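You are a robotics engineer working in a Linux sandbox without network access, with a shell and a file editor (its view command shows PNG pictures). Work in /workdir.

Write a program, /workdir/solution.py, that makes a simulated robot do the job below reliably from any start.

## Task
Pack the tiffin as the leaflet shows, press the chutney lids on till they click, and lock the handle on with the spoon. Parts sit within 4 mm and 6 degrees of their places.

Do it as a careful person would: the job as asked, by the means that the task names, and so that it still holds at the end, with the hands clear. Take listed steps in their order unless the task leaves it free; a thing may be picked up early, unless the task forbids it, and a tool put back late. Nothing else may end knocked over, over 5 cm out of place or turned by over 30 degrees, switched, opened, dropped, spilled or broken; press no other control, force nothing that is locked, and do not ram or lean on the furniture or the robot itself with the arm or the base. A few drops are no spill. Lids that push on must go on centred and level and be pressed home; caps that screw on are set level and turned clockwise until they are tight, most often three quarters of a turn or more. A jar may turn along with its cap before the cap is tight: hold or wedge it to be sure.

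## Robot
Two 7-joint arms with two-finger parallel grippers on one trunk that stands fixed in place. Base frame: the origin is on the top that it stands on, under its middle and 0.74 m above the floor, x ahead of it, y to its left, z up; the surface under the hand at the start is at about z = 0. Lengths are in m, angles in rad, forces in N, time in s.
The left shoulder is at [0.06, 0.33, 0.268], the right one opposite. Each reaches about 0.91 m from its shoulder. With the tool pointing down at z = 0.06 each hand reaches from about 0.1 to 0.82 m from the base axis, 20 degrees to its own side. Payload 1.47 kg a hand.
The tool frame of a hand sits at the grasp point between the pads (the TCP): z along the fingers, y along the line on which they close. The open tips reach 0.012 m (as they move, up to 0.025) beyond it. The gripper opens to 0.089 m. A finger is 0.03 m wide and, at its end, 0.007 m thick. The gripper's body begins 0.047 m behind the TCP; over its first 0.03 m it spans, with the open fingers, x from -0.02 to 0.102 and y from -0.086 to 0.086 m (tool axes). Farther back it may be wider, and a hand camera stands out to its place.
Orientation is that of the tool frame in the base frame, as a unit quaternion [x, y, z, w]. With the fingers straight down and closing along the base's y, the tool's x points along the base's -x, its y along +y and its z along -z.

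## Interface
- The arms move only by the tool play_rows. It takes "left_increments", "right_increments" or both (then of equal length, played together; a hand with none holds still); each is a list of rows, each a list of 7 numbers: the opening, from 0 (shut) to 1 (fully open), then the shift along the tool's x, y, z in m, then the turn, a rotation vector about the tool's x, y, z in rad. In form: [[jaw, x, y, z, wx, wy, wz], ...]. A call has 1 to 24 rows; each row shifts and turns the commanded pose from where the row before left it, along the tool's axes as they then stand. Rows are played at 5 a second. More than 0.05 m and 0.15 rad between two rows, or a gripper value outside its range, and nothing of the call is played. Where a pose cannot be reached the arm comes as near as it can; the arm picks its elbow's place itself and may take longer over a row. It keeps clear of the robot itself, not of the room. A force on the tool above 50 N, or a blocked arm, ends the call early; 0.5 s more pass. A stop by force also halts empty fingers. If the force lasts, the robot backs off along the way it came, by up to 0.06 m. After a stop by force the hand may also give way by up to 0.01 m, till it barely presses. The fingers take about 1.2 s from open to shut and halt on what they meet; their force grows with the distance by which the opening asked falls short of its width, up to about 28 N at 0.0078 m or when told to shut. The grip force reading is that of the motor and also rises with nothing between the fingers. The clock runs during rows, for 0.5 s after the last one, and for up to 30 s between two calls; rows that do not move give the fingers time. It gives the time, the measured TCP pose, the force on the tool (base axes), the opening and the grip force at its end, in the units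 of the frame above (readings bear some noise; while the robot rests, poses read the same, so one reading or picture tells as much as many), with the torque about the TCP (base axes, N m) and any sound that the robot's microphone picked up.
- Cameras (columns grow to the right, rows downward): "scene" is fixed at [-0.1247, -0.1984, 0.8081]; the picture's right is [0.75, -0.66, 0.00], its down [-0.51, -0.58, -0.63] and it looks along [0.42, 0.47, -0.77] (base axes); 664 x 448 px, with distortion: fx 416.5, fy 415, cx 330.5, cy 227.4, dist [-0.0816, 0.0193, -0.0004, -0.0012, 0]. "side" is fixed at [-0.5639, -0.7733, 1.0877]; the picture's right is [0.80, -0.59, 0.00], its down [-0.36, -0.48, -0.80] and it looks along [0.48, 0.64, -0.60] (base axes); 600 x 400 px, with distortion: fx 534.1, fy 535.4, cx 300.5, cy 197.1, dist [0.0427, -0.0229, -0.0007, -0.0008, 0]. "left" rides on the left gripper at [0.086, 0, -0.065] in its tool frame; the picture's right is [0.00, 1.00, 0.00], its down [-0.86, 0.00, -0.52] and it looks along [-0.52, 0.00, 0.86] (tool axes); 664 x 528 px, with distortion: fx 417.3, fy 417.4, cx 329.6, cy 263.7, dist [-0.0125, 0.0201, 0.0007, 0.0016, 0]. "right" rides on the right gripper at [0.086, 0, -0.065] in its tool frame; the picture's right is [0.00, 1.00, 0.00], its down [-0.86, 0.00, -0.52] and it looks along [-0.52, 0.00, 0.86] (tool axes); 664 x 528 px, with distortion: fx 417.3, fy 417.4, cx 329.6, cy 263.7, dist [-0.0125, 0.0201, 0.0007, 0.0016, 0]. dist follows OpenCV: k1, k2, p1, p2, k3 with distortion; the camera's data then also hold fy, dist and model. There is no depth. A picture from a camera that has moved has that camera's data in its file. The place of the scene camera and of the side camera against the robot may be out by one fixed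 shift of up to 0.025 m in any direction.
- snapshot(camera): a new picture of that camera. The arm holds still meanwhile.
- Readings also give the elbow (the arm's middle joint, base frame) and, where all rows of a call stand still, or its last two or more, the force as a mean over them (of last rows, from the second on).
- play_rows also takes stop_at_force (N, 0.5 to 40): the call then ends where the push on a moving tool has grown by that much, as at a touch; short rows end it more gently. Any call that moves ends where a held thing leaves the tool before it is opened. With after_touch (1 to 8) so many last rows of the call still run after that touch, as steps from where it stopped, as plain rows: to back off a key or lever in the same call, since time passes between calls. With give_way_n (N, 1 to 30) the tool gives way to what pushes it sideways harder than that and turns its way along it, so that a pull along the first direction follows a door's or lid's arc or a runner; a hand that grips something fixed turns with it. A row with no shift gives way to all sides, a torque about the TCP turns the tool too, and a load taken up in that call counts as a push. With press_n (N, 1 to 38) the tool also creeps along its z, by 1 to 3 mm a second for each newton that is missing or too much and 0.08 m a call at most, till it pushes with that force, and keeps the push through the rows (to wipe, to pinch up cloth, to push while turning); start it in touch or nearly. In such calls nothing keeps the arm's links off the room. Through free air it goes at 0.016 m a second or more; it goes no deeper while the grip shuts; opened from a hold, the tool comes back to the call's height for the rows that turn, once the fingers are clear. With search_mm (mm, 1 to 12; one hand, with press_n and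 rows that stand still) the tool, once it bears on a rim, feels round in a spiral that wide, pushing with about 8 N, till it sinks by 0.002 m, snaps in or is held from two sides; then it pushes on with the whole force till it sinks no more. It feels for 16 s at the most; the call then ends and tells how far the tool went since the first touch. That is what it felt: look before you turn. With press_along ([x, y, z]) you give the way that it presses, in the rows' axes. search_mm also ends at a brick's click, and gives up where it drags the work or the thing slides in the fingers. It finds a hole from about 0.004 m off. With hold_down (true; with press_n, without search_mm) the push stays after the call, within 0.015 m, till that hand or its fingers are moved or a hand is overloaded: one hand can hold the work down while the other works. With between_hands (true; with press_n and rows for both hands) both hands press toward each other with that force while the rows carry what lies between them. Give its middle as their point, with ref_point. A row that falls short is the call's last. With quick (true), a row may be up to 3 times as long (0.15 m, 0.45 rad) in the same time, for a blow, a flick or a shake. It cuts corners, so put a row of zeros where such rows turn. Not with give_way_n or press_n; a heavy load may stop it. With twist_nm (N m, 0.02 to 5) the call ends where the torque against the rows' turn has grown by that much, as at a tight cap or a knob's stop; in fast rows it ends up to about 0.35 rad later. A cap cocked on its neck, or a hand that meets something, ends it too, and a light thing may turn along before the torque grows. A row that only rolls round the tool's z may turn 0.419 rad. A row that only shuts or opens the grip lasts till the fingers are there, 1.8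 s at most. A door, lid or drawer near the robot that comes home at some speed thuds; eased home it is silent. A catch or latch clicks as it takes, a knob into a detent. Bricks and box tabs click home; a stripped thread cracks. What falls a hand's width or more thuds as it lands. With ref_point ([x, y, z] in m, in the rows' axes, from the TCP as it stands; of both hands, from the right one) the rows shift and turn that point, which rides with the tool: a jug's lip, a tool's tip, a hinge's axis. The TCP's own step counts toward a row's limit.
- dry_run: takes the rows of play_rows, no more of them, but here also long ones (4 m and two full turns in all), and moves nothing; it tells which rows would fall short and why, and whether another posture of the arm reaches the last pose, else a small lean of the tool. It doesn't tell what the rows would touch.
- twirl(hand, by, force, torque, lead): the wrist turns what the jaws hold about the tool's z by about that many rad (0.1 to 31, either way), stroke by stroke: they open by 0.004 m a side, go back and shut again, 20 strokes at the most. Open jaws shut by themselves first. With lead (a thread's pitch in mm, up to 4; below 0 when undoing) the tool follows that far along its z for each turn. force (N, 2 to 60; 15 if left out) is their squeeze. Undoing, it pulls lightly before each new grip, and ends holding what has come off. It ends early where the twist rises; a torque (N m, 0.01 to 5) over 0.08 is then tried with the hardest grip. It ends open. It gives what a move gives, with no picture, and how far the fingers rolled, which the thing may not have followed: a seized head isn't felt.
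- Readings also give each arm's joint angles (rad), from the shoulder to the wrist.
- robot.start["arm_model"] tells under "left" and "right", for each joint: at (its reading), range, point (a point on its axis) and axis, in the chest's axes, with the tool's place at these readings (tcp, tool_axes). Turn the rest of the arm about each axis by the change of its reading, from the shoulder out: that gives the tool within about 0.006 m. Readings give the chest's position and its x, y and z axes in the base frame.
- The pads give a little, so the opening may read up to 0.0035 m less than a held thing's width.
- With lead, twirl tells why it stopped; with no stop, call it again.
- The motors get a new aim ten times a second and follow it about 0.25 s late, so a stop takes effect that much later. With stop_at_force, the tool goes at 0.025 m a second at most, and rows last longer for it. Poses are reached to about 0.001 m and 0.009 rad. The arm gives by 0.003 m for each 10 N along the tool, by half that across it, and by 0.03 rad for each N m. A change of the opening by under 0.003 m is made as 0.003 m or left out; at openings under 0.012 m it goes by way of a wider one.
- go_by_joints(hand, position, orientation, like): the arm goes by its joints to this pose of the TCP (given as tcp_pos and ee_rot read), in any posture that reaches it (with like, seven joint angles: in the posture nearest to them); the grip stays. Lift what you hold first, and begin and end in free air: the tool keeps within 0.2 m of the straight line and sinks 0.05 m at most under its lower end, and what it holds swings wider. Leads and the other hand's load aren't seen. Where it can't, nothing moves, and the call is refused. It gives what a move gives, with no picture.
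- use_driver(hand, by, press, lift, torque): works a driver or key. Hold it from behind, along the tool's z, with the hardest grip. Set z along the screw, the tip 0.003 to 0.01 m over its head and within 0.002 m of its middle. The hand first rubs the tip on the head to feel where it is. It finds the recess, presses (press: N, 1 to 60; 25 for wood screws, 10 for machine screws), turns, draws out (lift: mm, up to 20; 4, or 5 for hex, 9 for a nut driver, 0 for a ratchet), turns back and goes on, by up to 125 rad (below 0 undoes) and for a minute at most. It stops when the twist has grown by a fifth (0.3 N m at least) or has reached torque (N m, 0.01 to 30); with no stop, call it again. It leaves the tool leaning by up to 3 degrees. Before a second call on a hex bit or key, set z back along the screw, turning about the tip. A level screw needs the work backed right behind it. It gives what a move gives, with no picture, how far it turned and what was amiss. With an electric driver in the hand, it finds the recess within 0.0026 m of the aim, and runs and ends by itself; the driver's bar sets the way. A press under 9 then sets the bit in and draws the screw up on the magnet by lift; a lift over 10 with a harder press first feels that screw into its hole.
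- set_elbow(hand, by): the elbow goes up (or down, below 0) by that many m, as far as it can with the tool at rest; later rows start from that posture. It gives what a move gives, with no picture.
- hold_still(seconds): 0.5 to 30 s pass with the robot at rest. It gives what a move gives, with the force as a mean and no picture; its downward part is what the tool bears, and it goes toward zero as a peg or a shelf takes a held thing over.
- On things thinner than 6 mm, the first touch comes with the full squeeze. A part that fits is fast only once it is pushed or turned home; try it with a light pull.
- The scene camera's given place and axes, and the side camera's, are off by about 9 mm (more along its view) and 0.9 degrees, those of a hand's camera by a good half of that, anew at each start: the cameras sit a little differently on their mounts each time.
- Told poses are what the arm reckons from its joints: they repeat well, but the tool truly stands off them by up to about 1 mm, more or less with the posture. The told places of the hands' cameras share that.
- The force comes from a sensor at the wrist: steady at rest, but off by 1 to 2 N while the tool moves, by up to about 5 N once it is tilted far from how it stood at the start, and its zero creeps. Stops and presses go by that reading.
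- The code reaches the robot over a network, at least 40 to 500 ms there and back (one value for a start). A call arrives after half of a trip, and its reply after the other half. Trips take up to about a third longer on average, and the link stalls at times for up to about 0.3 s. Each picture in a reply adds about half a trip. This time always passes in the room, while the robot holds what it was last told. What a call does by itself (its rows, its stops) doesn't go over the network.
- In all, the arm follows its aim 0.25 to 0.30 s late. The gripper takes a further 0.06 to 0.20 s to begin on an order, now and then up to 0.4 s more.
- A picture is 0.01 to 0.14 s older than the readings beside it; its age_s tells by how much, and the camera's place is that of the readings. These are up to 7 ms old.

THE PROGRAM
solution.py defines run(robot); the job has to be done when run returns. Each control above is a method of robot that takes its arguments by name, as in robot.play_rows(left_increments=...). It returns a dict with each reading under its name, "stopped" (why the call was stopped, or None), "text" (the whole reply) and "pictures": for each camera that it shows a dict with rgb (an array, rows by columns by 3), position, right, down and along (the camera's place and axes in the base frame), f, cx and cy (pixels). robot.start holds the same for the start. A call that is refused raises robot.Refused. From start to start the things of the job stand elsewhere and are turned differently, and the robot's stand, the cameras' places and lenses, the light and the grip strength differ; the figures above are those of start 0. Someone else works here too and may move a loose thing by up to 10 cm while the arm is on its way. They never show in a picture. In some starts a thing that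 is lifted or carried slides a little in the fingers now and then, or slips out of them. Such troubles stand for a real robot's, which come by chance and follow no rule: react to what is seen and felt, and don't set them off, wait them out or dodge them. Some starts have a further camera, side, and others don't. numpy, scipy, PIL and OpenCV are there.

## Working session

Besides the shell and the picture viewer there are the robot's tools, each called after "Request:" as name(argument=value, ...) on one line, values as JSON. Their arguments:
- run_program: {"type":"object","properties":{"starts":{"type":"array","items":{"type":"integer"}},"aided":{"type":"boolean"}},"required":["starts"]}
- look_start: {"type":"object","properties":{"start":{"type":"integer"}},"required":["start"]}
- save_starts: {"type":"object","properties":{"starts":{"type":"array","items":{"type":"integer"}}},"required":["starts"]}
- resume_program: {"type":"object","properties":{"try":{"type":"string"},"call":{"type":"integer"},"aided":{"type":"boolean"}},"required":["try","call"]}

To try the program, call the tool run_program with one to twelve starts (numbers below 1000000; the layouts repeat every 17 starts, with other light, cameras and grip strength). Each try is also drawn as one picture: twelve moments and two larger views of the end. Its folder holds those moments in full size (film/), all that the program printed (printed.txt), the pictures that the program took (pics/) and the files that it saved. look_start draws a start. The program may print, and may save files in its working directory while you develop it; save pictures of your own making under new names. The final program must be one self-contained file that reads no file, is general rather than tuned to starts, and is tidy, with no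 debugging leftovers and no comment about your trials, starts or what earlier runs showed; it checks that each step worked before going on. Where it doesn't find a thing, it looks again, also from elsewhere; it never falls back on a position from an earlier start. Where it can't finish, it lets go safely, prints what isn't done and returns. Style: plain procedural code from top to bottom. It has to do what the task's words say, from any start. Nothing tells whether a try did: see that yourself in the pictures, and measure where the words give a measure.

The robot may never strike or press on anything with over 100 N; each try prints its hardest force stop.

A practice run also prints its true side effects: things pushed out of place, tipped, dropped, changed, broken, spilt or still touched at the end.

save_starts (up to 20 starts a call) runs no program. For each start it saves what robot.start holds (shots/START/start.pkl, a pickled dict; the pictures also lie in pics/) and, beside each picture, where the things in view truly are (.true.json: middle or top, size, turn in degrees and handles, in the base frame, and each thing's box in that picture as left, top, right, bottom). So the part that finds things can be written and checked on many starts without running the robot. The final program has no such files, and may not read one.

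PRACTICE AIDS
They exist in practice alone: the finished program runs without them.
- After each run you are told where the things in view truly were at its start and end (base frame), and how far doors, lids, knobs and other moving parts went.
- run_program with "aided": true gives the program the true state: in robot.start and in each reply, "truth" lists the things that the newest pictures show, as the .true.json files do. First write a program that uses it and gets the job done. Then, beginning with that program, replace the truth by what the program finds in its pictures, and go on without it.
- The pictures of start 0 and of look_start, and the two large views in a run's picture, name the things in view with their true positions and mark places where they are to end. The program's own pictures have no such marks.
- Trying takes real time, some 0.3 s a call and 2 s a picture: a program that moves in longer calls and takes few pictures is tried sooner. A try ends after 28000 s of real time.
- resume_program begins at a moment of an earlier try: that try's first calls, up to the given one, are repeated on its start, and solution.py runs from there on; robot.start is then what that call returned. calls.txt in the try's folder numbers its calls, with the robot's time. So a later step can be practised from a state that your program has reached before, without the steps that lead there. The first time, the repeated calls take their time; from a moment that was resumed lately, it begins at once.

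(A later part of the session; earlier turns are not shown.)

```bash
cd /workdir && wc -l src/*.py && cat src/m8_plan.py
```

```text
   60 src/dbg.py
   78 src/m0_head.py
  217 src/m1_arm.py
  109 src/m2_move.py
  186 src/m3_pics.py
   86 src/m4_shapes.py
  186 src/m5_fit.py
   71 src/m6_look.py
  134 src/m7_parts.py
  220 src/m8_plan.py
  552 src/m9_act.py
 1899 total


# ---------------------------------------------------------------- choosing grips

def grip(tools, wide, tight, width, loose, lowest=0.0):
    """How a kind of part is handled (lengths in mm).

    tools: tool poses in the part's frame; wide, tight, loose: the openings with which it is approached, held
    and let go; width: what the jaws read on it; lowest: how high the dividers keep the TCP over its seat.
    """
    return {"tools": tools, "wide": wide * MM, "tight": tight * MM, "width": width * MM, "loose": loose * MM,
            "lowest": lowest * MM}


def rim_grips(height):
    return [at(yaw=turn * DEG) @ tool_down(0, 57.35 * MM, height * MM, heading)
            for turn in (0, 15, -15, 30, -30) for heading in (0, np.pi)]


def middle_grips(height, shifts, pitch=0):
    """Grips across a part's middle, shifted along the pads, and pitched about the fingertips."""
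    return [tool_down(0, 0, (height - 24) * MM, 0, pitch * DEG) @ at(shift * MM, 0, -24 * MM) for shift in shifts]


BOWL = at(73 * MM, 0, 4.5 * MM)
GRIPS = {
    "two-part tin": grip(rim_grips(53), 25, 0, 4.4, 16),
    "four-part tin": grip(rim_grips(53), 25, 0, 4.4, 16),
    "cover": grip(rim_grips(35.5), 22, 0, 4.4, 14),
    "handle": grip([tool_down(0, 0, 56 * MM, np.pi / 2)], 36, 0, 13.6, 26),
    "spoon": grip([BOWL @ tool_down(heading=np.pi, pitch=pitch * DEG) @ at(-along * MM, 0, -depth * MM)
                   for pitch, along, depth in ((18, 0, 16), (35, 0, 16), (18, 11.5, 22))], 42, 18, 27.6, 36),
    "roll": grip(middle_grips(29.5, (0, 8, -4, -8, 16)), 42, 25.2, 24.6, 30, lowest=32.5),
    "laddu": grip(middle_grips(36, (8, -8, 10, -10)), 48, 30, 30.7, 36, lowest=44.2),
    "packed laddu": grip(middle_grips(44.2, (6, -6, 10, -10)), 32.3, 27.8, 27.3, 32.3),
    "packed pot": grip(middle_grips(44.5, (-2, 2)), 44, 34.5, 38.8, 44),
    "pot": grip(middle_grips(38, (-2, 2)) + middle_grips(39, (-5, 0), 12), 54, 34.5, 38.3, 44),
    "lid": grip(middle_grips(26.5, (-3, 3)) + middle_grips(27, (-7, -3), 12), 58, 38, 44.8, 50),
}
SPOON_RUN = 0.152
# The middle of the pads, and how far (mm, degrees) a held part may lie off its planned pose about that.
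PINCH = at(z=0.015)
PLAY_IN_GRIP = {"tin": (2, 1, 1, 1, 2, 1), "laddu": (2, 1, 1, 0, 0, 0), "roll": (2, 1, 1, 0, 2, 1), "pot": (2, 1, 0.7, 0.3, 1, 0),
                "lid": (2, 1, 0.7, 0.3, 1, 0), "spoon": (0.6, 0.3, 0.2, 0.3, 1, 1)}
SLIDE_IN_GRIP = (0.8, 0.2, 4, 0.1, 1.5, 0.1)
HOPS = [MM * radius * np.array([np.cos(angle), np.sin(angle)]) for radius, count in ((0, 1), (0.8, 5), (1.5, 9), (2.2, 9))
        for angle in np.arange(count) * 4 * np.pi / count]


def slab(x_from, x_to, y_from, y_to, z):
    """Points 3 mm apart or less all over a level rectangle that is given in mm."""
    sides = [np.linspace(low, high, int((high - low) / 3) + 2) for low, high in ((x_from, x_to), (y_from, y_to))]
    return np.array(list(itertools.product(*sides, [z]))) * MM


def grips_of(part):
    return GRIPS.get("packed " * part["packed"] + part["kind"], GRIPS[part["kind"]])


def hand_points(opening):
    """Points all over the underside of the gripper and its camera, in the tool frame."""
    half, tip = opening / 2 / MM, tip_reach(opening) / MM
    links = slab(-9, 9, half + 14, half + 50, tip)
    links[:, 2] -= np.interp(links[:, 1] / MM - half, (13, 19.5, 33, 50), (33, 43, 55, 72)) * MM
    corners = np.array(list(itertools.product((-15, 15), [half + 7], tip - np.arange(0, 45, 3)))) * MM
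    finger = np.vstack([slab(-15, 15, half, half + 7, tip), slab(-9, 9, half + 7, half + 13, tip - 12), corners, links])
    return np.vstack([finger, finger * (1, -1, 1), slab(-23, 32, -51, 51, -47), slab(72, 106, -12, 12, -65),
                      slab(32, 72, -5, 5, -80), slab(-55, -23, -16, 16, -80), ring(45, -100) * MM])


def crowding(points, ignore):
    """A cost for how tight it is for a hand whose underside has these points; infinite if it does not fit."""
    near = [part for part in known_parts(ignore) if np.linalg.norm(part["pose"][:2, 3] - points[0, :2]) < 0.25]
    gap = min([gap_to_part(part, points) for part in near] + [0.02])
    if min(gap, points[:, 2].min()) < 0.7 * MM:
        return np.inf
    room = state["room"]
    covered = sample(np.float32(~room["bare"]), (points[:, :2] - ROOM_BOX[::2]) / ROOM_STEP)
    unsure = (points[:, 2] < 0.02) * 3 + (points[:, 1] < room["clutter"] + 0.13) * (points[:, 2] < 0.19)
    return 0.004 / gap + (covered * unsure).sum() / 400


def turns_of(part, step):
    """The turns about its own upright after which a part is the same; a round part turns in steps."""
    return [at(yaw=yaw) for yaw in np.arange(0, 2 * np.pi - 0.01, part["form"]["period"] or step)]


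def drop_of(part, tool):
    """How far over its seat a part has to be let go."""
    return max(grips_of(part)["lowest"] - tool[2, 3], 0)


def way_in(part, tool, seat, final):
    """The poses of a part from where it sets out for a seat to where it is let go."""
    if not final:
        return [raised(seat, 0.06), seat]
    if part["kind"] == "spoon":
        return [seat @ at(SPOON_RUN + 0.004, 0, 0.015), seat @ at(SPOON_RUN), seat]
    return [raised(seat, UPRIGHT_TOP + 0.012 - seat[2, 3]), raised(seat, drop_of(part, tool))]


def pick_options(part, tool):
    """Ways (cost, turn of the part, tool poses) to take a part with a grip; under a shoulder it is not lifted high."""
    points, options = hand_points(grips_of(part)["wide"]), []
    lifts = [(0.06, 0.5), (max(0.06, UPRIGHT_TOP + 0.012 - part["pose"][2, 3]), 0)]
    shoulders = np.array([(*place, 0.125) for place in SHOULDER.values()])
    if gap_between(part_balls(part["name"], raised(part["pose"], lifts[1][0])), shoulders) < 0:
        lifts.pop()
    for turn in turns_of(part, 15 * DEG):
        low = part["pose"] @ turn @ tool
        cost = crowding(moved(low, points), (part["name"],))
        if part["packed"] and part["kind"] == "laddu":
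            cost += 400 * abs(low[:3, 0] @ (seat_of(part) - part["pose"])[:3, 3])
        options += [(cost + more, turn, [raised(low, lift), low]) for lift, more in lifts]
    return options


def place_options(part, tool, seat, final):
    """Ways (cost, turn of the seat, tool poses) to set a part down with a grip."""
    points, options = hand_points(grips_of(part)["width" if part["kind"] == "roll" else "loose"]), []
    for turn in turns_of(part, (3 if final else 15) * DEG):
        tools = [pose @ tool for pose in way_in(part, tool, seat @ turn, final)]
        cost = 0 if part["kind"] == "spoon" else crowding(moved(tools[-1], points), (part["name"],))
        options.append((cost, turn, tools))
    return options


def best_approach(hand, stance, options, tool_balls, ignore, limit):
    """The cheapest option that an arm can do for less than limit: (cost, turn, first posture)."""
    around = surroundings(hand, ignore, state["parked"][OTHER[hand]])
    best = (np.inf, None, None)
    for cost, turn, tools in sorted(options, key=lambda option: option[0]):
        if cost >= min(limit, best[0]):
            break
        for effort, joints in postures(hand, stance, tools, tool_balls, (around[0], around[1][:0])):
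            if cost + effort < best[0] and clearance(hand, joints, tool_balls, around) > 4 * MM:
                best = (cost + effort, turn, joints)
    return best


def preference(hand, stance):
    return 0.3 * (hand != state["at work"]) + 1.5 * (stance != STANCES[0])


def make_plan(part, seat, final=True):
    """The hand and the grip with which a part is best taken to a seat; the cost is infinite if there is none."""
    style, name, best = grips_of(part), part["name"], {"cost": np.inf}
    for index, tool in enumerate(style["tools"]):
        picks, places = pick_options(part, tool), place_options(part, tool, seat, final)
        laden = np.vstack([hand_balls(style["width"]), part_balls(name, inverse(tool))])
        for stance, hand in itertools.product(STANCES, HANDS):
            cost = 0.25 * (index // 2) + preference(hand, stance)
            place = best_approach(hand, stance, places, laden, (name,), best["cost"] - cost)
            pick = best_approach(hand, stance, picks, hand_balls(style["wide"]), (), min(99, best["cost"]) - cost - place[0])
            if cost + place[0] + pick[0] < best["cost"]:
                best = dict(style, cost=cost + place[0] + pick[0], hand=hand, tool=tool, laden=laden, spot=None if final else seat,
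                            pick_turn=pick[1], over_part=pick[2], seat_turn=place[1], over_seat=place[2])
    return best


def touches_of(part):
    """The opening and the tool poses (cost, pose) with which a lid is pressed on its middle, or a roll pushed from its side."""
    if part["kind"] == "roll":
        along, side = moved(inverse(seat_of(part)), part["pose"][:3, 3])[0], np.sign(part["place"][1, 3])
        return 24 * MM, [(0, seat_of(part) @ tool_down(along, side * 40.5 * MM, 34 * MM, heading)) for heading in (0, np.pi)]
    return 0, [(0.1 * pitch, part["pose"] @ turn @ tool_down(z=part["form"]["top"], pitch=pitch * DEG) @ at(shift, 0, -tip_reach(0)))
               for pitch, shift in ((0, 0), (12, -15 * MM)) for turn in turns_of(part, 6 * DEG)]


def plan_touch(part):
    """The hand, the tool pose and the posture over it with which a packed part is best touched."""
    (opening, touches), best = touches_of(part), {"cost": np.inf}
    points, ignore = hand_points(opening), (part["name"], part["host"])
    options = [(cost + crowding(moved(low, points), ignore), low, [raised(low, UPRIGHT_TOP + 0.04 - low[2, 3]), low])
               for cost, low in touches]
    for stance, hand in itertools.product(STANCES, HANDS):
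        bias = 2 * preference(hand, stance)
        cost, low, joints = best_approach(hand, stance, options, hand_balls(opening), (), best["cost"] - bias)
        if cost + bias < best["cost"]:
            best = {"cost": cost + bias, "hand": hand, "opening": opening, "low": low, "over_part": joints, "spot": None}
    return best


def plan_relay(part):
    """A plan that sets a part down on a free spot from which it can be taken to its seat."""
    room, middle = state["room"], state["parts"]["carrier"]["pose"]
    free = np.float32(ndimage.distance_transform_edt(room["bare"]) * ROOM_STEP)
    spots = [at(x, y, 0, yaw) for x in np.arange(0.2, 0.5, 0.04) for y in np.arange(-0.2, 0.45, 0.04)
             for yaw in np.arange(0, part["form"]["period"] + 0.01, np.pi / 4)]
    others, tried, best = posts_of_things((part["name"],)) * (1, 1, 1, 0), [part["pose"]], {"cost": np.inf}
    for spot in sorted(spots, key=lambda spot: apart(spot, at(0.4, middle[1, 3] / 2))):
        posts = posts_of(part["kind"], spot) * (1, 1, 1, 0)
        gap = min((sample(free, (posts[:, :2] - ROOM_BOX[::2]) / ROOM_STEP) - posts[:, 2]).min(),
                  gap_between(posts[:, [0, 1, 3, 2]], others[:, [0, 1, 3, 2]]))
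        if gap < 0.015 or any(apart(spot, other) < 0.05 and abs(yaw_of(spot) - yaw_of(other)) < 0.1 for other in tried):
            continue
        tried.append(spot)
        onward = make_plan(dict(part, pose=spot), landing_of(part))["cost"]
        plan = make_plan(part, spot, final=False) if onward < best["cost"] else best
        if plan["cost"] + onward < best["cost"]:
            best = dict(plan, cost=plan["cost"] + onward)
        if len(tried) >= (4 if best["cost"] < np.inf else 30):
            break
    return best


def choose_plan(part):
    """A plan for a part or, failing that, for one just like it; else one that first sets it down somewhere better."""
    if part["packed"] and part["kind"] in ("roll", "lid") and part["presses"] < 3:
        return plan_touch(part)
    plan = make_plan(part, landing_of(part))
    if part["packed"]:
        return plan
    for twin in known_parts((part["name"],)):
        if plan["cost"] == np.inf and not twin["packed"] and (twin["kind"], twin["tint"]) == (part["kind"], part["tint"]):
            part["pose"], twin["pose"] = twin["pose"], part["pose"]
            plan = make_plan(part, landing_of(part))
    if plan["cost"] == np.inf or len(state["refused"]) > 8:
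        return min(plan, plan_relay(part), key=lambda choice: choice["cost"])
    return plan
```

```bash
cd /workdir && cat src/m9_act.py
```

```text
# ---------------------------------------------------------------- keeping track of the parts

def hulls_of(kind, pose):
    return [moved(pose, np.vstack([ring(radius, 0), ring(radius, top)]) + (x, y, 0))
            for x, y, radius, top in SHAPES[kind]["plan"]]


def past_the_stack(part, pictures):
    """The pictures without what the stack's wall and uprights hide of a part."""
    carrier, top = state["parts"]["carrier"], top_vessel()
    uprights = [] if part is carrier else [moved(carrier["pose"], upright * MM) for upright in UPRIGHTS]
    walls = [] if top is carrier or top is part else [(top["pose"], top["form"]["top"] - MM)]
    return [dict(masked(picture, uprights), walls=walls) for picture in pictures]


def locate(part, pictures, shift, rise=0.0, least=0.35):
    """A standing part's pose, or None if the pictures do not show it near its known place."""
    form, views = part["form"], past_the_stack(part, pictures)
    pose = fit(form, part["pose"], views, level_spread(form, shift, rise))
    score = edge_score(form, pose, views)
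    if part["tint"] != "steel" or not part["packed"]:
        score *= min(1, 2.5 * tint_score(form, part["tint"], pose, views))
    note("track", part["name"], round(score, 2), "moved", (untwist(inverse(part["pose"]) @ pose) * 1000).round(1), "true", off_truth(part, pose), state["tag"])  #DBG
    return pose if score > least else None


def track(part, pictures, shift, rise=0.0):
    """Brings a standing part's pose up to date; False if it is not there."""
    pose = locate(part, pictures, shift, rise)
    if pose is not None:
        relocate(part, pose)
    return pose is not None


def look_at(hand, spot, distance, headings):
    """A picture of a spot from near each of some headings."""
    pictures = []
    for wanted in headings:
        near = wanted + np.array([0, 25, -25, 50, -50, 75, -75]) * DEG
        pictures += look_from(hand, [eye_on(spot, distance + more, heading, pitch)
                                     for more, pitch in ((0, 0), (0.05, 0), (0.05, 0.25), (0.05, -0.3)) for heading in near])
    return pictures


def seek_on_seats(part, pictures):
    """Sees whether a lost part has fallen onto its seat; food may also have fallen onto the free seat of its like."""
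    for twin in known_parts():
        if not twin["packed"] and (twin is part or twin["kind"] == part["kind"] in FOOD):
            shift = (1.5 if part["tint"] == "steel" else 4.5) * MM
            pose = locate(dict(part, pose=seat_of(twin), packed=True), pictures, shift, least=0.53)
            if pose is not None:
                part["place"], twin["place"] = twin["place"], part["place"]
                part.update(pose=pose, packed=True, lost=False)
                return


def inspect_stack(hand):
    """Measures the carrier and what lies open in it from two sides, and searches for whatever is missing."""
    carrier = state["parts"]["carrier"]
    take_over(hand)
    for _ in range(3):
        state["tag"] = "inspect"  #DBG
        sides = yaw_of(carrier["pose"]) + np.array([90, -90]) * DEG
        sides = sorted(sides, key=lambda side: np.cos(side - yaw_of(tool_now(hand))))
        pictures = look_at(hand, moved(carrier["pose"], (0, 0, 0.07)), 0.255, sides)
        for part in known_parts():
            if part["lost"]:
                seek_on_seats(part, pictures)
        top = top_vessel()
        if track(carrier, pictures, 1.5 * MM, 0.7 * MM) and (top is carrier or track(top, pictures, 1.5 * MM, 0.7 * MM)):
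            break
        find_again(top, hand)
    else:
        return False
    state["measured by"] = hand
    lidded = [part["host"] for part in open_parts()]
    for part in open_parts():
        if part["name"] in lidded:
            continue
        shift, rise = (1.5 if part["tint"] == "steel" else 3) * MM, 0.7 * MM * (part["host"] != top["name"])
        if not (track(part, pictures, shift, rise) or track(part, pictures, 7 * MM)):
            part.update(packed=False, lost=True)
        elif part["kind"] == "lid":
            state["parts"][part["host"]]["pose"] = part["pose"] @ inverse(part["place"])
    return all(find_again(part, hand) for part in known_parts() if part["lost"])


def find_again(part, hand):
    """Looks for a part that is not where it was: round its last place first, then all over the table."""
    last, room, carrier, top = part["pose"], state["room"], state["parts"]["carrier"], top_vessel()
    state["tag"] = "search"  #DBG
    for phase in range(3):
        if phase:
            pictures = [picture for side in (OTHER[hand], hand) for picture in survey(side, 2 * phase)]
            box = (0.0, room["front"], room["left"] - 1.15, room["left"])
        else:
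            pictures = look_at(hand, last[:3, 3], 0.36, yaw_of(tool_now(hand)) + np.array([180, 60, -60]) * DEG)
            box = box_round(last, 0.14)
        levels = [(box, last[2, 3])] if part is top else [(box, floor) for floor in {0, RESTS_AT.get(part["kind"], 0)}]
        if part["tint"] != "steel":
            levels.append((box_round(top["pose"], 0.04), top["pose"][2, 3] + 6 * MM))
        others = [other for other in known_parts((part["name"],)) if not other["packed"]] + open_parts() * (part is not top)
        views = pictures if part is top else past_the_stack(part, pictures)
        sightings = [sighting for level in levels for sighting in detect(part["kind"], part["tint"], views, *level, 6)]
        for score, pose in sorted(sightings, key=lambda sighting: -sighting[0]):
            note("search", part["name"], phase, round(score, 2), pose[:3, 3], off_truth(part, pose), level=int(score < 0.45))  #DBG
            if score > 0.45 and not overlaps(part["kind"], pose, others):
                if part is top:
                    pose = pose @ at(yaw=np.pi * (pose[:3, 0] @ last[:3, 0] < 0))
                    part, pose = carrier, pose @ inverse(last) @ carrier["pose"]
                relocate(part, pose)
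                part["lost"] = False
                return True
    return False


# ---------------------------------------------------------------- picking up and setting down

def take_over(hand):
    state["at work"] = hand
    return park(OTHER[hand])


def reach(hand, joints):
    """Travels to a posture with an empty hand; one that cannot be reached is left out of later plans."""
    arrived = travel(hand, joints)
    if not arrived:
        state["refused"].append((hand, joints))
    return arrived


def within_reach(hand, tools):
    """Whether the robot would let the tool glide from where it is through some poses."""
    poses = [state["aim"][hand]] + tools
    rows = [[state["jaw"][hand] / FULL_OPEN, *untwist(inverse(a) @ b)] for a, b in zip(poses, poses[1:])]
    possible = "fall short" not in call("dry_run", **{hand + "_increments": rows})["text"]
    if not possible:
        state["refused"].append((hand, joints_now(hand)))
    return possible


def rehearse(part, plan):
    """Goes a plan's way backward with the empty hand, so that it meets with no refusal once it holds the part."""
    hand, seat = plan["hand"], target_of(part, plan)
    route = find_route(hand, plan["over_part"], plan["over_seat"], plan["laden"], surroundings(hand, (part["name"],)),
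                       part["kind"] != "spoon")
    if not route:
        note("no laden route", part["name"], level=0)  #DBG
        state["refused"] += [(hand, plan["over_part"]), (hand, plan["over_seat"])]
        return False
    plan["route"] = [plan["over_part"]] + route
    set_jaw(hand, plan["wide"])
    return (reach(hand, plan["over_seat"])
            and within_reach(hand, [pose @ plan["tool"] for pose in way_in(part, plan["tool"], seat, plan["spot"] is None)])
            and all(reach(hand, joints) for joints in plan["route"][-2::-1])
            and within_reach(hand, [part["pose"] @ plan["pick_turn"] @ plan["tool"]]))


def target_of(part, plan):
    return (landing_of(part) if plan["spot"] is None else plan["spot"]) @ plan["seat_turn"]


def rise_to(hand, height):
    aim = state["aim"][hand]
    return glide(hand, raised(aim, max(height - aim[2, 3], 3 * MM)))


def height_of(hand, joints):
    return joint_frames(hand, joints)[7][2, 3]


def withdraw(hand, opening, joints):
    """Opens the fingers and lifts the tool to the height that it has in a posture."""
    set_jaw(hand, opening)
    rise_to(hand, height_of(hand, joints))


def squeeze(part, plan):
    """Shuts the fingers, on food no further than it takes to bear; False if they are not on the part then."""
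    hand, soft = plan["hand"], part["kind"] in FOOD
    for notch in np.arange(4) + min(part["misses"], 2) if soft else [0]:
        set_jaw(hand, plan["loose"])
        set_jaw(hand, plan["tight"] - 0.8 * MM * notch, MM * soft)
        note("grip", state["jaw"][hand], opening_now(hand), state["now"][hand + "_grasp_force"], force_now(hand))  #DBG
        if state["now"][hand + "_grasp_force"] > 1:
            return abs(opening_now(hand) - plan["width"]) < 3 * MM
    return False


def pick_up(part, plan):
    """Looks at the part under the hand and shuts the fingers on it; False if that fails."""
    hand = plan["hand"]
    set_jaw(hand, plan["wide"])
    glide(hand, raised(part["pose"] @ plan["tool"], 0.056))
    state["tag"] = "pick " + part["name"]  #DBG
    pose = locate(part, [take_picture(hand)], (1 if part["packed"] else 4) * MM)
    if pose is None:
        part["lost"] = not part["packed"]
        return False
    if not part["packed"]:
        part["pose"] = pose
    low, lead = part["pose"] @ plan["tool"], shortfall(hand)
    if glide(hand, raised(low, 0.035)) and not glide(hand, at(*(lead + shortfall(hand)) * 0.4) @ low, 2.5 * MM, 4):
        glide(hand, raised(tool_now(hand), 1.5 * MM))
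    high = (tool_now(hand) - low)[2, 3]
    note("pick miss", ((tool_now(hand) - low)[:3, 3] * 1000).round(1))  #DBG
    plan["gripped"] = inverse(raised(plan["tool"], high))
    if high < 3.5 * MM and squeeze(part, plan):
        return True
    state["refused"].append((hand, plan["over_part"]))
    return False


def steady(laddu, plan):
    """Lets a laddu go just over its plate, so that it rolls onto its steady side there and not in the tin."""
    laddu["pose"] = raised(laddu["pose"], min(RESTS_AT["laddu"] - laddu["pose"][2, 3], 0))
    return all(pick_up(laddu, plan) and glide(plan["hand"], raised(state["aim"][plan["hand"]], 8 * MM)) for _ in range(2))


def held_form(part, hand):
    """A part's shape in the fingers, which squash a roll."""
    form = part["form"]
    return dict(form, bodies=[form["bodies"][0] * (1, opening_now(hand) / 0.028, 1)]) if part["kind"] == "roll" else form


def fit_held(form, picture, held, play):
    """The score and the pose in the tool frame with which a picture shows a held part, within some play of a pose."""
    tool = picture["tool"]
    pose = fit(form, tool @ held, [picture], np.multiply(play, [MM] * 3 + [DEG] * 3), tool @ PINCH)
    return edge_score(form, pose, [picture]), inverse(tool) @ pose


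def fit_gripped(part, plan, picture):
    play = PLAY_IN_GRIP.get(part["kind"], PLAY_IN_GRIP["tin"])
    return fit_held(held_form(part, plan["hand"]), picture, plan["gripped"], play)


def measure_hold(part, plan):
    """Finds out how a part sits in the fingers. Gives the picture past the part, or None if they have lost it."""
    hand, form, first = plan["hand"], held_form(part, plan["hand"]), plan["first seen"]
    state["tag"] = "hold " + part["name"]  #DBG
    picture, by_sight = take_picture(hand), part["kind"] in ("spoon", "pot", "lid")
    score, seen = fit_gripped(part, plan, picture) if by_sight else (edge_score(form, picture["tool"] @ first, [picture]), first)
    slid_score, slid = fit_held(form, picture, first, SLIDE_IN_GRIP)
    slide = untwist(inverse(PINCH) @ slid @ inverse(first) @ PINCH)
    note("hold", part["name"], round(score, 2), round(slid_score, 2), "off grip", (untwist(inverse(plan["gripped"]) @ seen) * 1000).round(1), "slid", (slide * 1000).round(1), "true", off_truth(part, picture["tool"] @ plan["gripped"]), opening_now(hand))  #DBG
    if max(score, slid_score) < 0.35 or abs(opening_now(hand) - plan["width"]) > 3.3 * MM:
        return None
    if slid_score > score + 0.12 and max(np.linalg.norm(slide[:3]) / MM, np.linalg.norm(slide[3:]) / DEG * 1.4) > 1.8:
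        seen = slid
    plan["held"] = seen if by_sight else seen @ inverse(first) @ plan["gripped"]
    return masked(picture, hulls_of(part["kind"], picture["tool"] @ seen))


def take_aim(part, plan):
    """Measures the held part and its seat in one picture; False if either is not there."""
    picture, host = measure_hold(part, plan), state["parts"][part["host"]]
    if picture is None or plan["spot"] is not None:
        return picture is not None
    return locate(host, [picture], MM) is not None if host["kind"] == "carrier" else track(host, [picture], 0.7 * MM)


def tool_over_seat(part, plan, height):
    """The tool pose that holds a part that far over its seat."""
    return raised(target_of(part, plan), height) @ inverse(plan["held"])


def deliver(part, plan):
    """Lifts a gripped part, carries it along the plan's route and seats it; False if it is lost or stopped on the way."""
    hand = plan["hand"]
    state["slipped at"], part["packed"], plan["held"] = None, False, plan["gripped"]
    glide(hand, raised(state["aim"][hand], 6 * MM))
    plan["first seen"] = fit_gripped(part, plan, take_picture(hand))[1]
    rise_to(hand, height_of(hand, plan["over_part"]))
    if not all(travel(hand, joints, part["name"], plan["laden"]) for joints in plan["route"][1:]):
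        return False
    if part["kind"] == "spoon" and plan["spot"] is None:
        return thread_spoon(part, plan)
    for _ in range(2):
        if lower(part, plan):
            return True
        rise_to(hand, height_of(hand, plan["over_seat"]))
    return False


def put_back(part, plan):
    """Returns a part that could not be seated to where it was taken from, or else sets it down where the hand is."""
    hand, slipped_at = plan["hand"], state["slipped at"]
    if opening_now(hand) > plan["width"] - 3.3 * MM:
        low = raised(part["pose"], 0.01 if part["kind"] in FOOD else -3 * MM) @ inverse(plan["held"])
        if not (travel(hand, plan["over_part"], part["name"], plan["laden"]) and glide(hand, raised(low, 0.04), stop=4)):
            low = raised(state["aim"][hand], (low - state["aim"][hand])[2, 3])
        glide(hand, low, MM, 2)
    if slipped_at is not None:
        part["pose"] = at(*(slipped_at @ plan["held"])[:2, 3])
    part["lost"] = True
    withdraw(hand, plan["loose"], plan["over_part"])


def set_down(part, plan):
    """Feels a held part down onto its seat; where it catches on the way, it is tried again a little to each side."""
    hand, final, steel, lead = plan["hand"], plan["spot"] is None, part["tint"] == "steel", np.zeros(3)
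    for aside in HOPS:
        drop = drop_of(part, inverse(plan["held"])) * final
        low = at(*aside) @ tool_over_seat(part, plan, drop)
        start = (state["aim"][hand] - low)[2, 3]
        stages = [start - 3 * MM, *np.arange(start - 6 * MM, 0.02, -0.019)] if steel else []
        for height in [height for height in stages + [0.016, 0.013, 0.010] if height < start - 2 * MM]:
            if not glide(hand, at(*lead) @ raised(low, height), (0.8 if steel else 3) * MM, 2.2):
                break
            # The arm stops a little beside its aim, so the aim is made to lead by as much.
            lead += 0.6 * (raised(low, height) - tool_now(hand))[:3, 3]
        else:
            glide(hand, at(*lead) @ raised(low, 0 if drop else -3.5 * MM), (1.2 if drop else 0.6) * MM, 2)
        short = (tool_now(hand) - low)[2, 3]
        note("lowered", part["name"], (aside * 1000).round(1), round(short * 1000, 1), "at", ((tool_now(hand) - low)[:2, 3] * 1000).round(1), "lead", (lead * 1000).round(1), force_now(hand), state["now"][hand + "_torque"])  #DBG
        if short < (9 if not final else 4.5 if part["kind"] == "lid" else 2.8) * MM:
            return True
        glide(hand, raised(state["aim"][hand], 0.011), 2 * MM)
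        if steel and measure_hold(part, plan) is None:
            break
    return False


def lower(part, plan):
    """Lowers a held part onto its seat; False if it is lost or stopped on the way."""
    hand = plan["hand"]
    height = (state["aim"][hand] - tool_over_seat(part, plan, 0))[2, 3]
    for height in [height] + [0.047] * bool(part["tint"] != "steel" and height > 0.06):
        if not (glide(hand, tool_over_seat(part, plan, height)) and take_aim(part, plan)
                and glide(hand, tool_over_seat(part, plan, height))):
            return False
    return set_down(part, plan)


def shift_over(part, hand):
    """Takes a gripped part the last few millimetres to its seat; a laddu is lifted for that, or it would roll."""
    start, lift = tool_now(hand), (2.2 if part["kind"] == "laddu" else 0.7) * MM
    goal = at(*offset_of(part), lift) @ start
    if part["kind"] == "laddu":
        glide(hand, raised(start, lift), 0.7 * MM, 2.5)
    if glide(hand, goal, 0.7 * MM, 2.5):
        glide(hand, at(*shortfall(hand)[:2] * 0.7, 0.5 * MM - lift) @ goal, 0.7 * MM, 2.5)


def move_part(part, plan):
    """Carries a plan out. What is packed already is only shifted, except for a lid that would not click."""
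    hand = plan["hand"]
    part["pose"] = part["pose"] @ plan["pick_turn"]
    if not ((part["kind"] != "laddu" or part["packed"] or steady(part, plan)) and pick_up(part, plan)):
        withdraw(hand, plan["wide"], plan["over_part"])
        return
    if part["packed"] and part["kind"] != "lid":
        shift_over(part, hand)
    elif not deliver(part, plan):
        state["tag"] = "failed"; take_picture(plan["hand"]); note("FAILED", part["name"], off_truth(part, seat_of(part)), level=0)  #DBG
        put_back(part, plan)
        part["misses"] += 1
        return
    withdraw(hand, plan["loose"], plan["over_seat"])
    part.update(pose=target_of(part, dict(plan, seat_turn=at())), packed=plan["spot"] is None, presses=0)
    state["refused"] = state["refused"][-4:]


def clicked():
    return any("snap" in sound or "click" in sound for sound in state["heard"])


def press_lid(lid, hand):
    """Presses on the lid that the shut fingers touch, harder step by step, until it clicks."""
    aim, here, free, give = state["aim"][hand], tool_now(hand), force_now(hand), np.zeros(2)
    for _ in range(18):
        drift, push = (tool_now(hand) - here)[:3, 3], force_now(hand) - free
        note("press", push, (drift * 1000).round(1), (untwist(inverse(here) @ tool_now(hand))[3:] / DEG).round(1))  #DBG
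        if clicked() or push[2] > 39 or drift[2] < -5 * MM:
            break
        # The loaded arm bends sideways as well; the aim leads against that, so that the pot is not dragged.
        error = drift[:2] - 0.15 * MM * push[:2]
        give += 0.4 * error
        if not urge(hand, (*(-give - 0.7 * error), -2.3 * MM)):
            break
    urge(hand, (raised(aim, 3 * MM) - state["aim"][hand])[:3, 3], 8)
    lid.update(home=clicked(), presses=0 if clicked() else lid["presses"] + 1)


def drag_pot(lid, hand):
    """Bears lightly on the lid that the shut fingers touch, and draws its pot along to its seat."""
    goal = tool_now(hand)[:2, 3] + offset_of(lid)
    urge(hand, (0, 0, -3 * MM), 2)
    for _ in range(4):
        urge(hand, (*0.7 * (goal - tool_now(hand)[:2, 3]), 0), 3)
        note("drag", ((goal - tool_now(hand)[:2, 3]) * 1000).round(1), force_now(hand))  #DBG
    urge(hand, (*-shortfall(hand)[:2], 0), 2)


def push_roll(roll, hand):
    """Pushes a roll in to its seat with the back of the finger that stands between it and the tin's wall."""
    start, seat = state["aim"][hand], seat_of(roll)
    for _ in range(2):
        beside = moved(inverse(seat), tool_now(hand)[:3, 3])[1]
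        way = np.sign(beside) * (21 * MM + opening_now(hand) / 2) - beside
        note("push", round(way * 1000, 1), force_now(hand))  #DBG
        if way * beside > 0 or not glide(hand, at(*way * seat[:3, 1]) @ state["aim"][hand], 0.7 * MM, 2):
            break
    glide(hand, start, 2 * MM)
    roll["home"] = True


def touch(part, plan):
    """Carries out a plan to press or push a packed part; False if the hand does not get there."""
    hand, low = plan["hand"], plan["low"]
    set_jaw(hand, plan["opening"])
    if not (reach(hand, plan["over_part"]) and within_reach(hand, [low])):
        return False
    if glide(hand, raised(low, 0.016), 3 * MM, 4):
        if part["kind"] == "roll":
            if glide(hand, at(*shortfall(hand)) @ low, 1.5 * MM, 2.5):
                push_roll(part, hand)
        elif not glide(hand, at(*shortfall(hand)) @ raised(low, -4 * MM), 0.7 * MM, 2.5):
            (drag_pot if part["home"] else press_lid)(part, hand)
    rise_to(hand, height_of(hand, plan["over_part"]))
    return True


def is_seated(part):
    """Whether a part is packed and needs no setting right."""
    if not (part["packed"] and part["home"]):
        return False
    if part["kind"] == "roll":
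        return -np.sign(part["place"][1, 3]) * offset_of(part) @ seat_of(part)[:2, 1] < part["play"]
    movable = part["kind"] in ("pot", "lid", "laddu", "spoon") and part["name"] not in [other["host"] for other in open_parts()]
    return not movable or np.linalg.norm(offset_of(part)) < part["play"]


def try_to_seat(part):
    """Makes one attempt at getting a part to its place; False if there is no way left to try."""
    for _ in range(20):
        plan = choose_plan(part)
        note("plan", part["name"], round(plan["cost"], 1), plan.get("hand"), plan.get("over_part"), plan.get("over_seat"), plan.get("spot") is not None)  #DBG
        if plan["cost"] == np.inf:
            break
        if state["measured by"] != plan["hand"] and plan["spot"] is None:
            if not inspect_stack(plan["hand"]):
                break
        elif "low" in plan:
            if take_over(plan["hand"]) and touch(part, plan):
                return True
        elif take_over(plan["hand"]) and rehearse(part, plan):
            state["heard"] = []
            move_part(part, plan)
            return True
    return False


def thread_spoon(part, plan):
    """Slides the held spoon through both uprights; where its tip butts, it is tried a little higher or lower."""
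    def tool_at(out, up=1.5 * MM):
        return seat_of(part) @ at(out, 0, up) @ inverse(plan["held"])

    hand = plan["hand"]
    for out in (SPOON_RUN, SPOON_RUN - 4 * MM):
        if not (glide(hand, tool_at(out, 12 * MM), stop=3) and take_aim(part, plan)):
            return False
    for face in (0.0645, -0.0615):
        out, measured = face + 0.094 - part["place"][0, 3], plan["held"]
        for droop, swerve in [(0.3, 0), (1.8, 0), (-1.2, 0), (3.3, 0), (-2.7, 0), (4.8, 0), (6.3, 0), (2, 3), (2, -3)]:
            plan["held"] = measured @ BOWL @ twist(np.array([0, 0, 0, 0, -droop, swerve]) / 167) @ inverse(BOWL)
            glide(hand, tool_at(out + 3 * MM), 4 * MM, 4)
            through = glide(hand, tool_at(out - 9 * MM), 0.8 * MM, 1.5)
            note("poke", face, droop, swerve, through, force_now(hand), off_truth(part, tool_now(hand) @ plan["held"]))  #DBG
            if through:
                break
            glide(hand, at(*seat_of(part)[:3, 0] * 6 * MM) @ state["aim"][hand])
        else:
            glide(hand, tool_at(SPOON_RUN + 4 * MM))
            return False
    glide(hand, tool_at(0, 0.5 * MM), MM, 2)
    return True


def pack(part):
    """Takes a part to its place and sees to it that it, and all else that lies open in the carrier, sits right."""
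    state["refused"] = []
    for _ in range(20):
        amiss = next((other for other in [part] + open_parts() if not is_seated(other)), None)
        if amiss is None:
            return True
        shifting = amiss["packed"] and (amiss["home"] or amiss["kind"] == "roll")
        amiss["play"] += 0.25 * MM * shifting
        if try_to_seat(amiss):
            if not inspect_stack(state["at work"]):
                break
        elif shifting:
            amiss.update(play=np.inf, home=True)
            note("no way", amiss["name"], level=-1)  #DBG
        else:
            break
        note(amiss["name"], state["at work"][0], "seen", (-seat_of(amiss)[:2, :2].T @ offset_of(amiss) * 1000).round(1), "true", true_in_carrier(amiss), level=0)  #DBG
    return False


def choose_spoon_side():
    """Turns the carrier's frame so that the spoon goes in from the end that is easier to reach."""
    parts = state["parts"]
    carrier, spoon, costs = parts["carrier"], parts["spoon"], []
    state["parts"] = {"carrier": carrier, "spoon": spoon}
    for _ in range(2):
        carrier["pose"] = carrier["pose"] @ at(yaw=np.pi)
        cost = make_plan(spoon, seat_of(spoon))["cost"]
        costs.append((cost if cost < np.inf else 10 + plan_relay(spoon)["cost"], carrier["pose"]))
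    carrier["pose"] = min(costs, key=lambda pair: pair[0])[1]
    state["parts"] = parts


def find_everything():
    """Measures the room, the cameras' mounts and all the parts; False if one stays missing."""
    pictures, used = look_round_the_room(), 0
    for phase in range(4):
        for hand in HANDS:
            pictures += survey(hand, phase)
            calibrate(hand, pictures)
        if find_parts(pictures[used:]):
            posts = posts_of_things(())
            state["room"].update(bare=measure_room(pictures)["bare"], clutter=(posts[:, 1] - posts[:, 2]).min() - 0.13)
            return True
        used = len(pictures)
    return False


def run(robot):
    state.clear()
    state.update({"robot": robot, "now": dict(robot.start), "refused": [], "at work": "right", "measured by": None,
                  "mount": dict.fromkeys(HANDS, np.zeros(6)), "balance": dict.fromkeys(HANDS, np.ones(3)),
                  "jaw": dict.fromkeys(HANDS, FULL_OPEN), "heard": [], "chance": np.random.default_rng(0)})
    state["aim"] = {hand: tool_now(hand) for hand in HANDS}
    state["parts"] = {name: {"name": name, "kind": kind, "tint": tint, "form": SHAPES[kind], "host": host,
                             "place": at(*np.multiply(place, MM)), "pose": None, "packed": kind == "carrier",
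                             "home": kind not in ("roll", "lid"), "lost": False, "presses": 0, "misses": 0, "play": 1.8 * MM}
                      for name, kind, tint, host, place in LEAFLET}
    waiting = list(state["parts"].values())[1:]
    if find_everything():
        choose_spoon_side()
        while waiting and pack(waiting[0]):
            waiting.pop(0)
    else:
        print("Not found:", ", ".join(name for name, part in state["parts"].items() if part["pose"] is None))
    for hand in (state["at work"], OTHER[state["at work"]]):
        park(hand)
    waiting += [part for part in known_parts() if part["packed"] and np.linalg.norm(offset_of(part)) > TOLERANCE]
    print("Not in place: " + ", ".join(part["name"] for part in waiting) if waiting else "The tiffin is packed and locked.")
```

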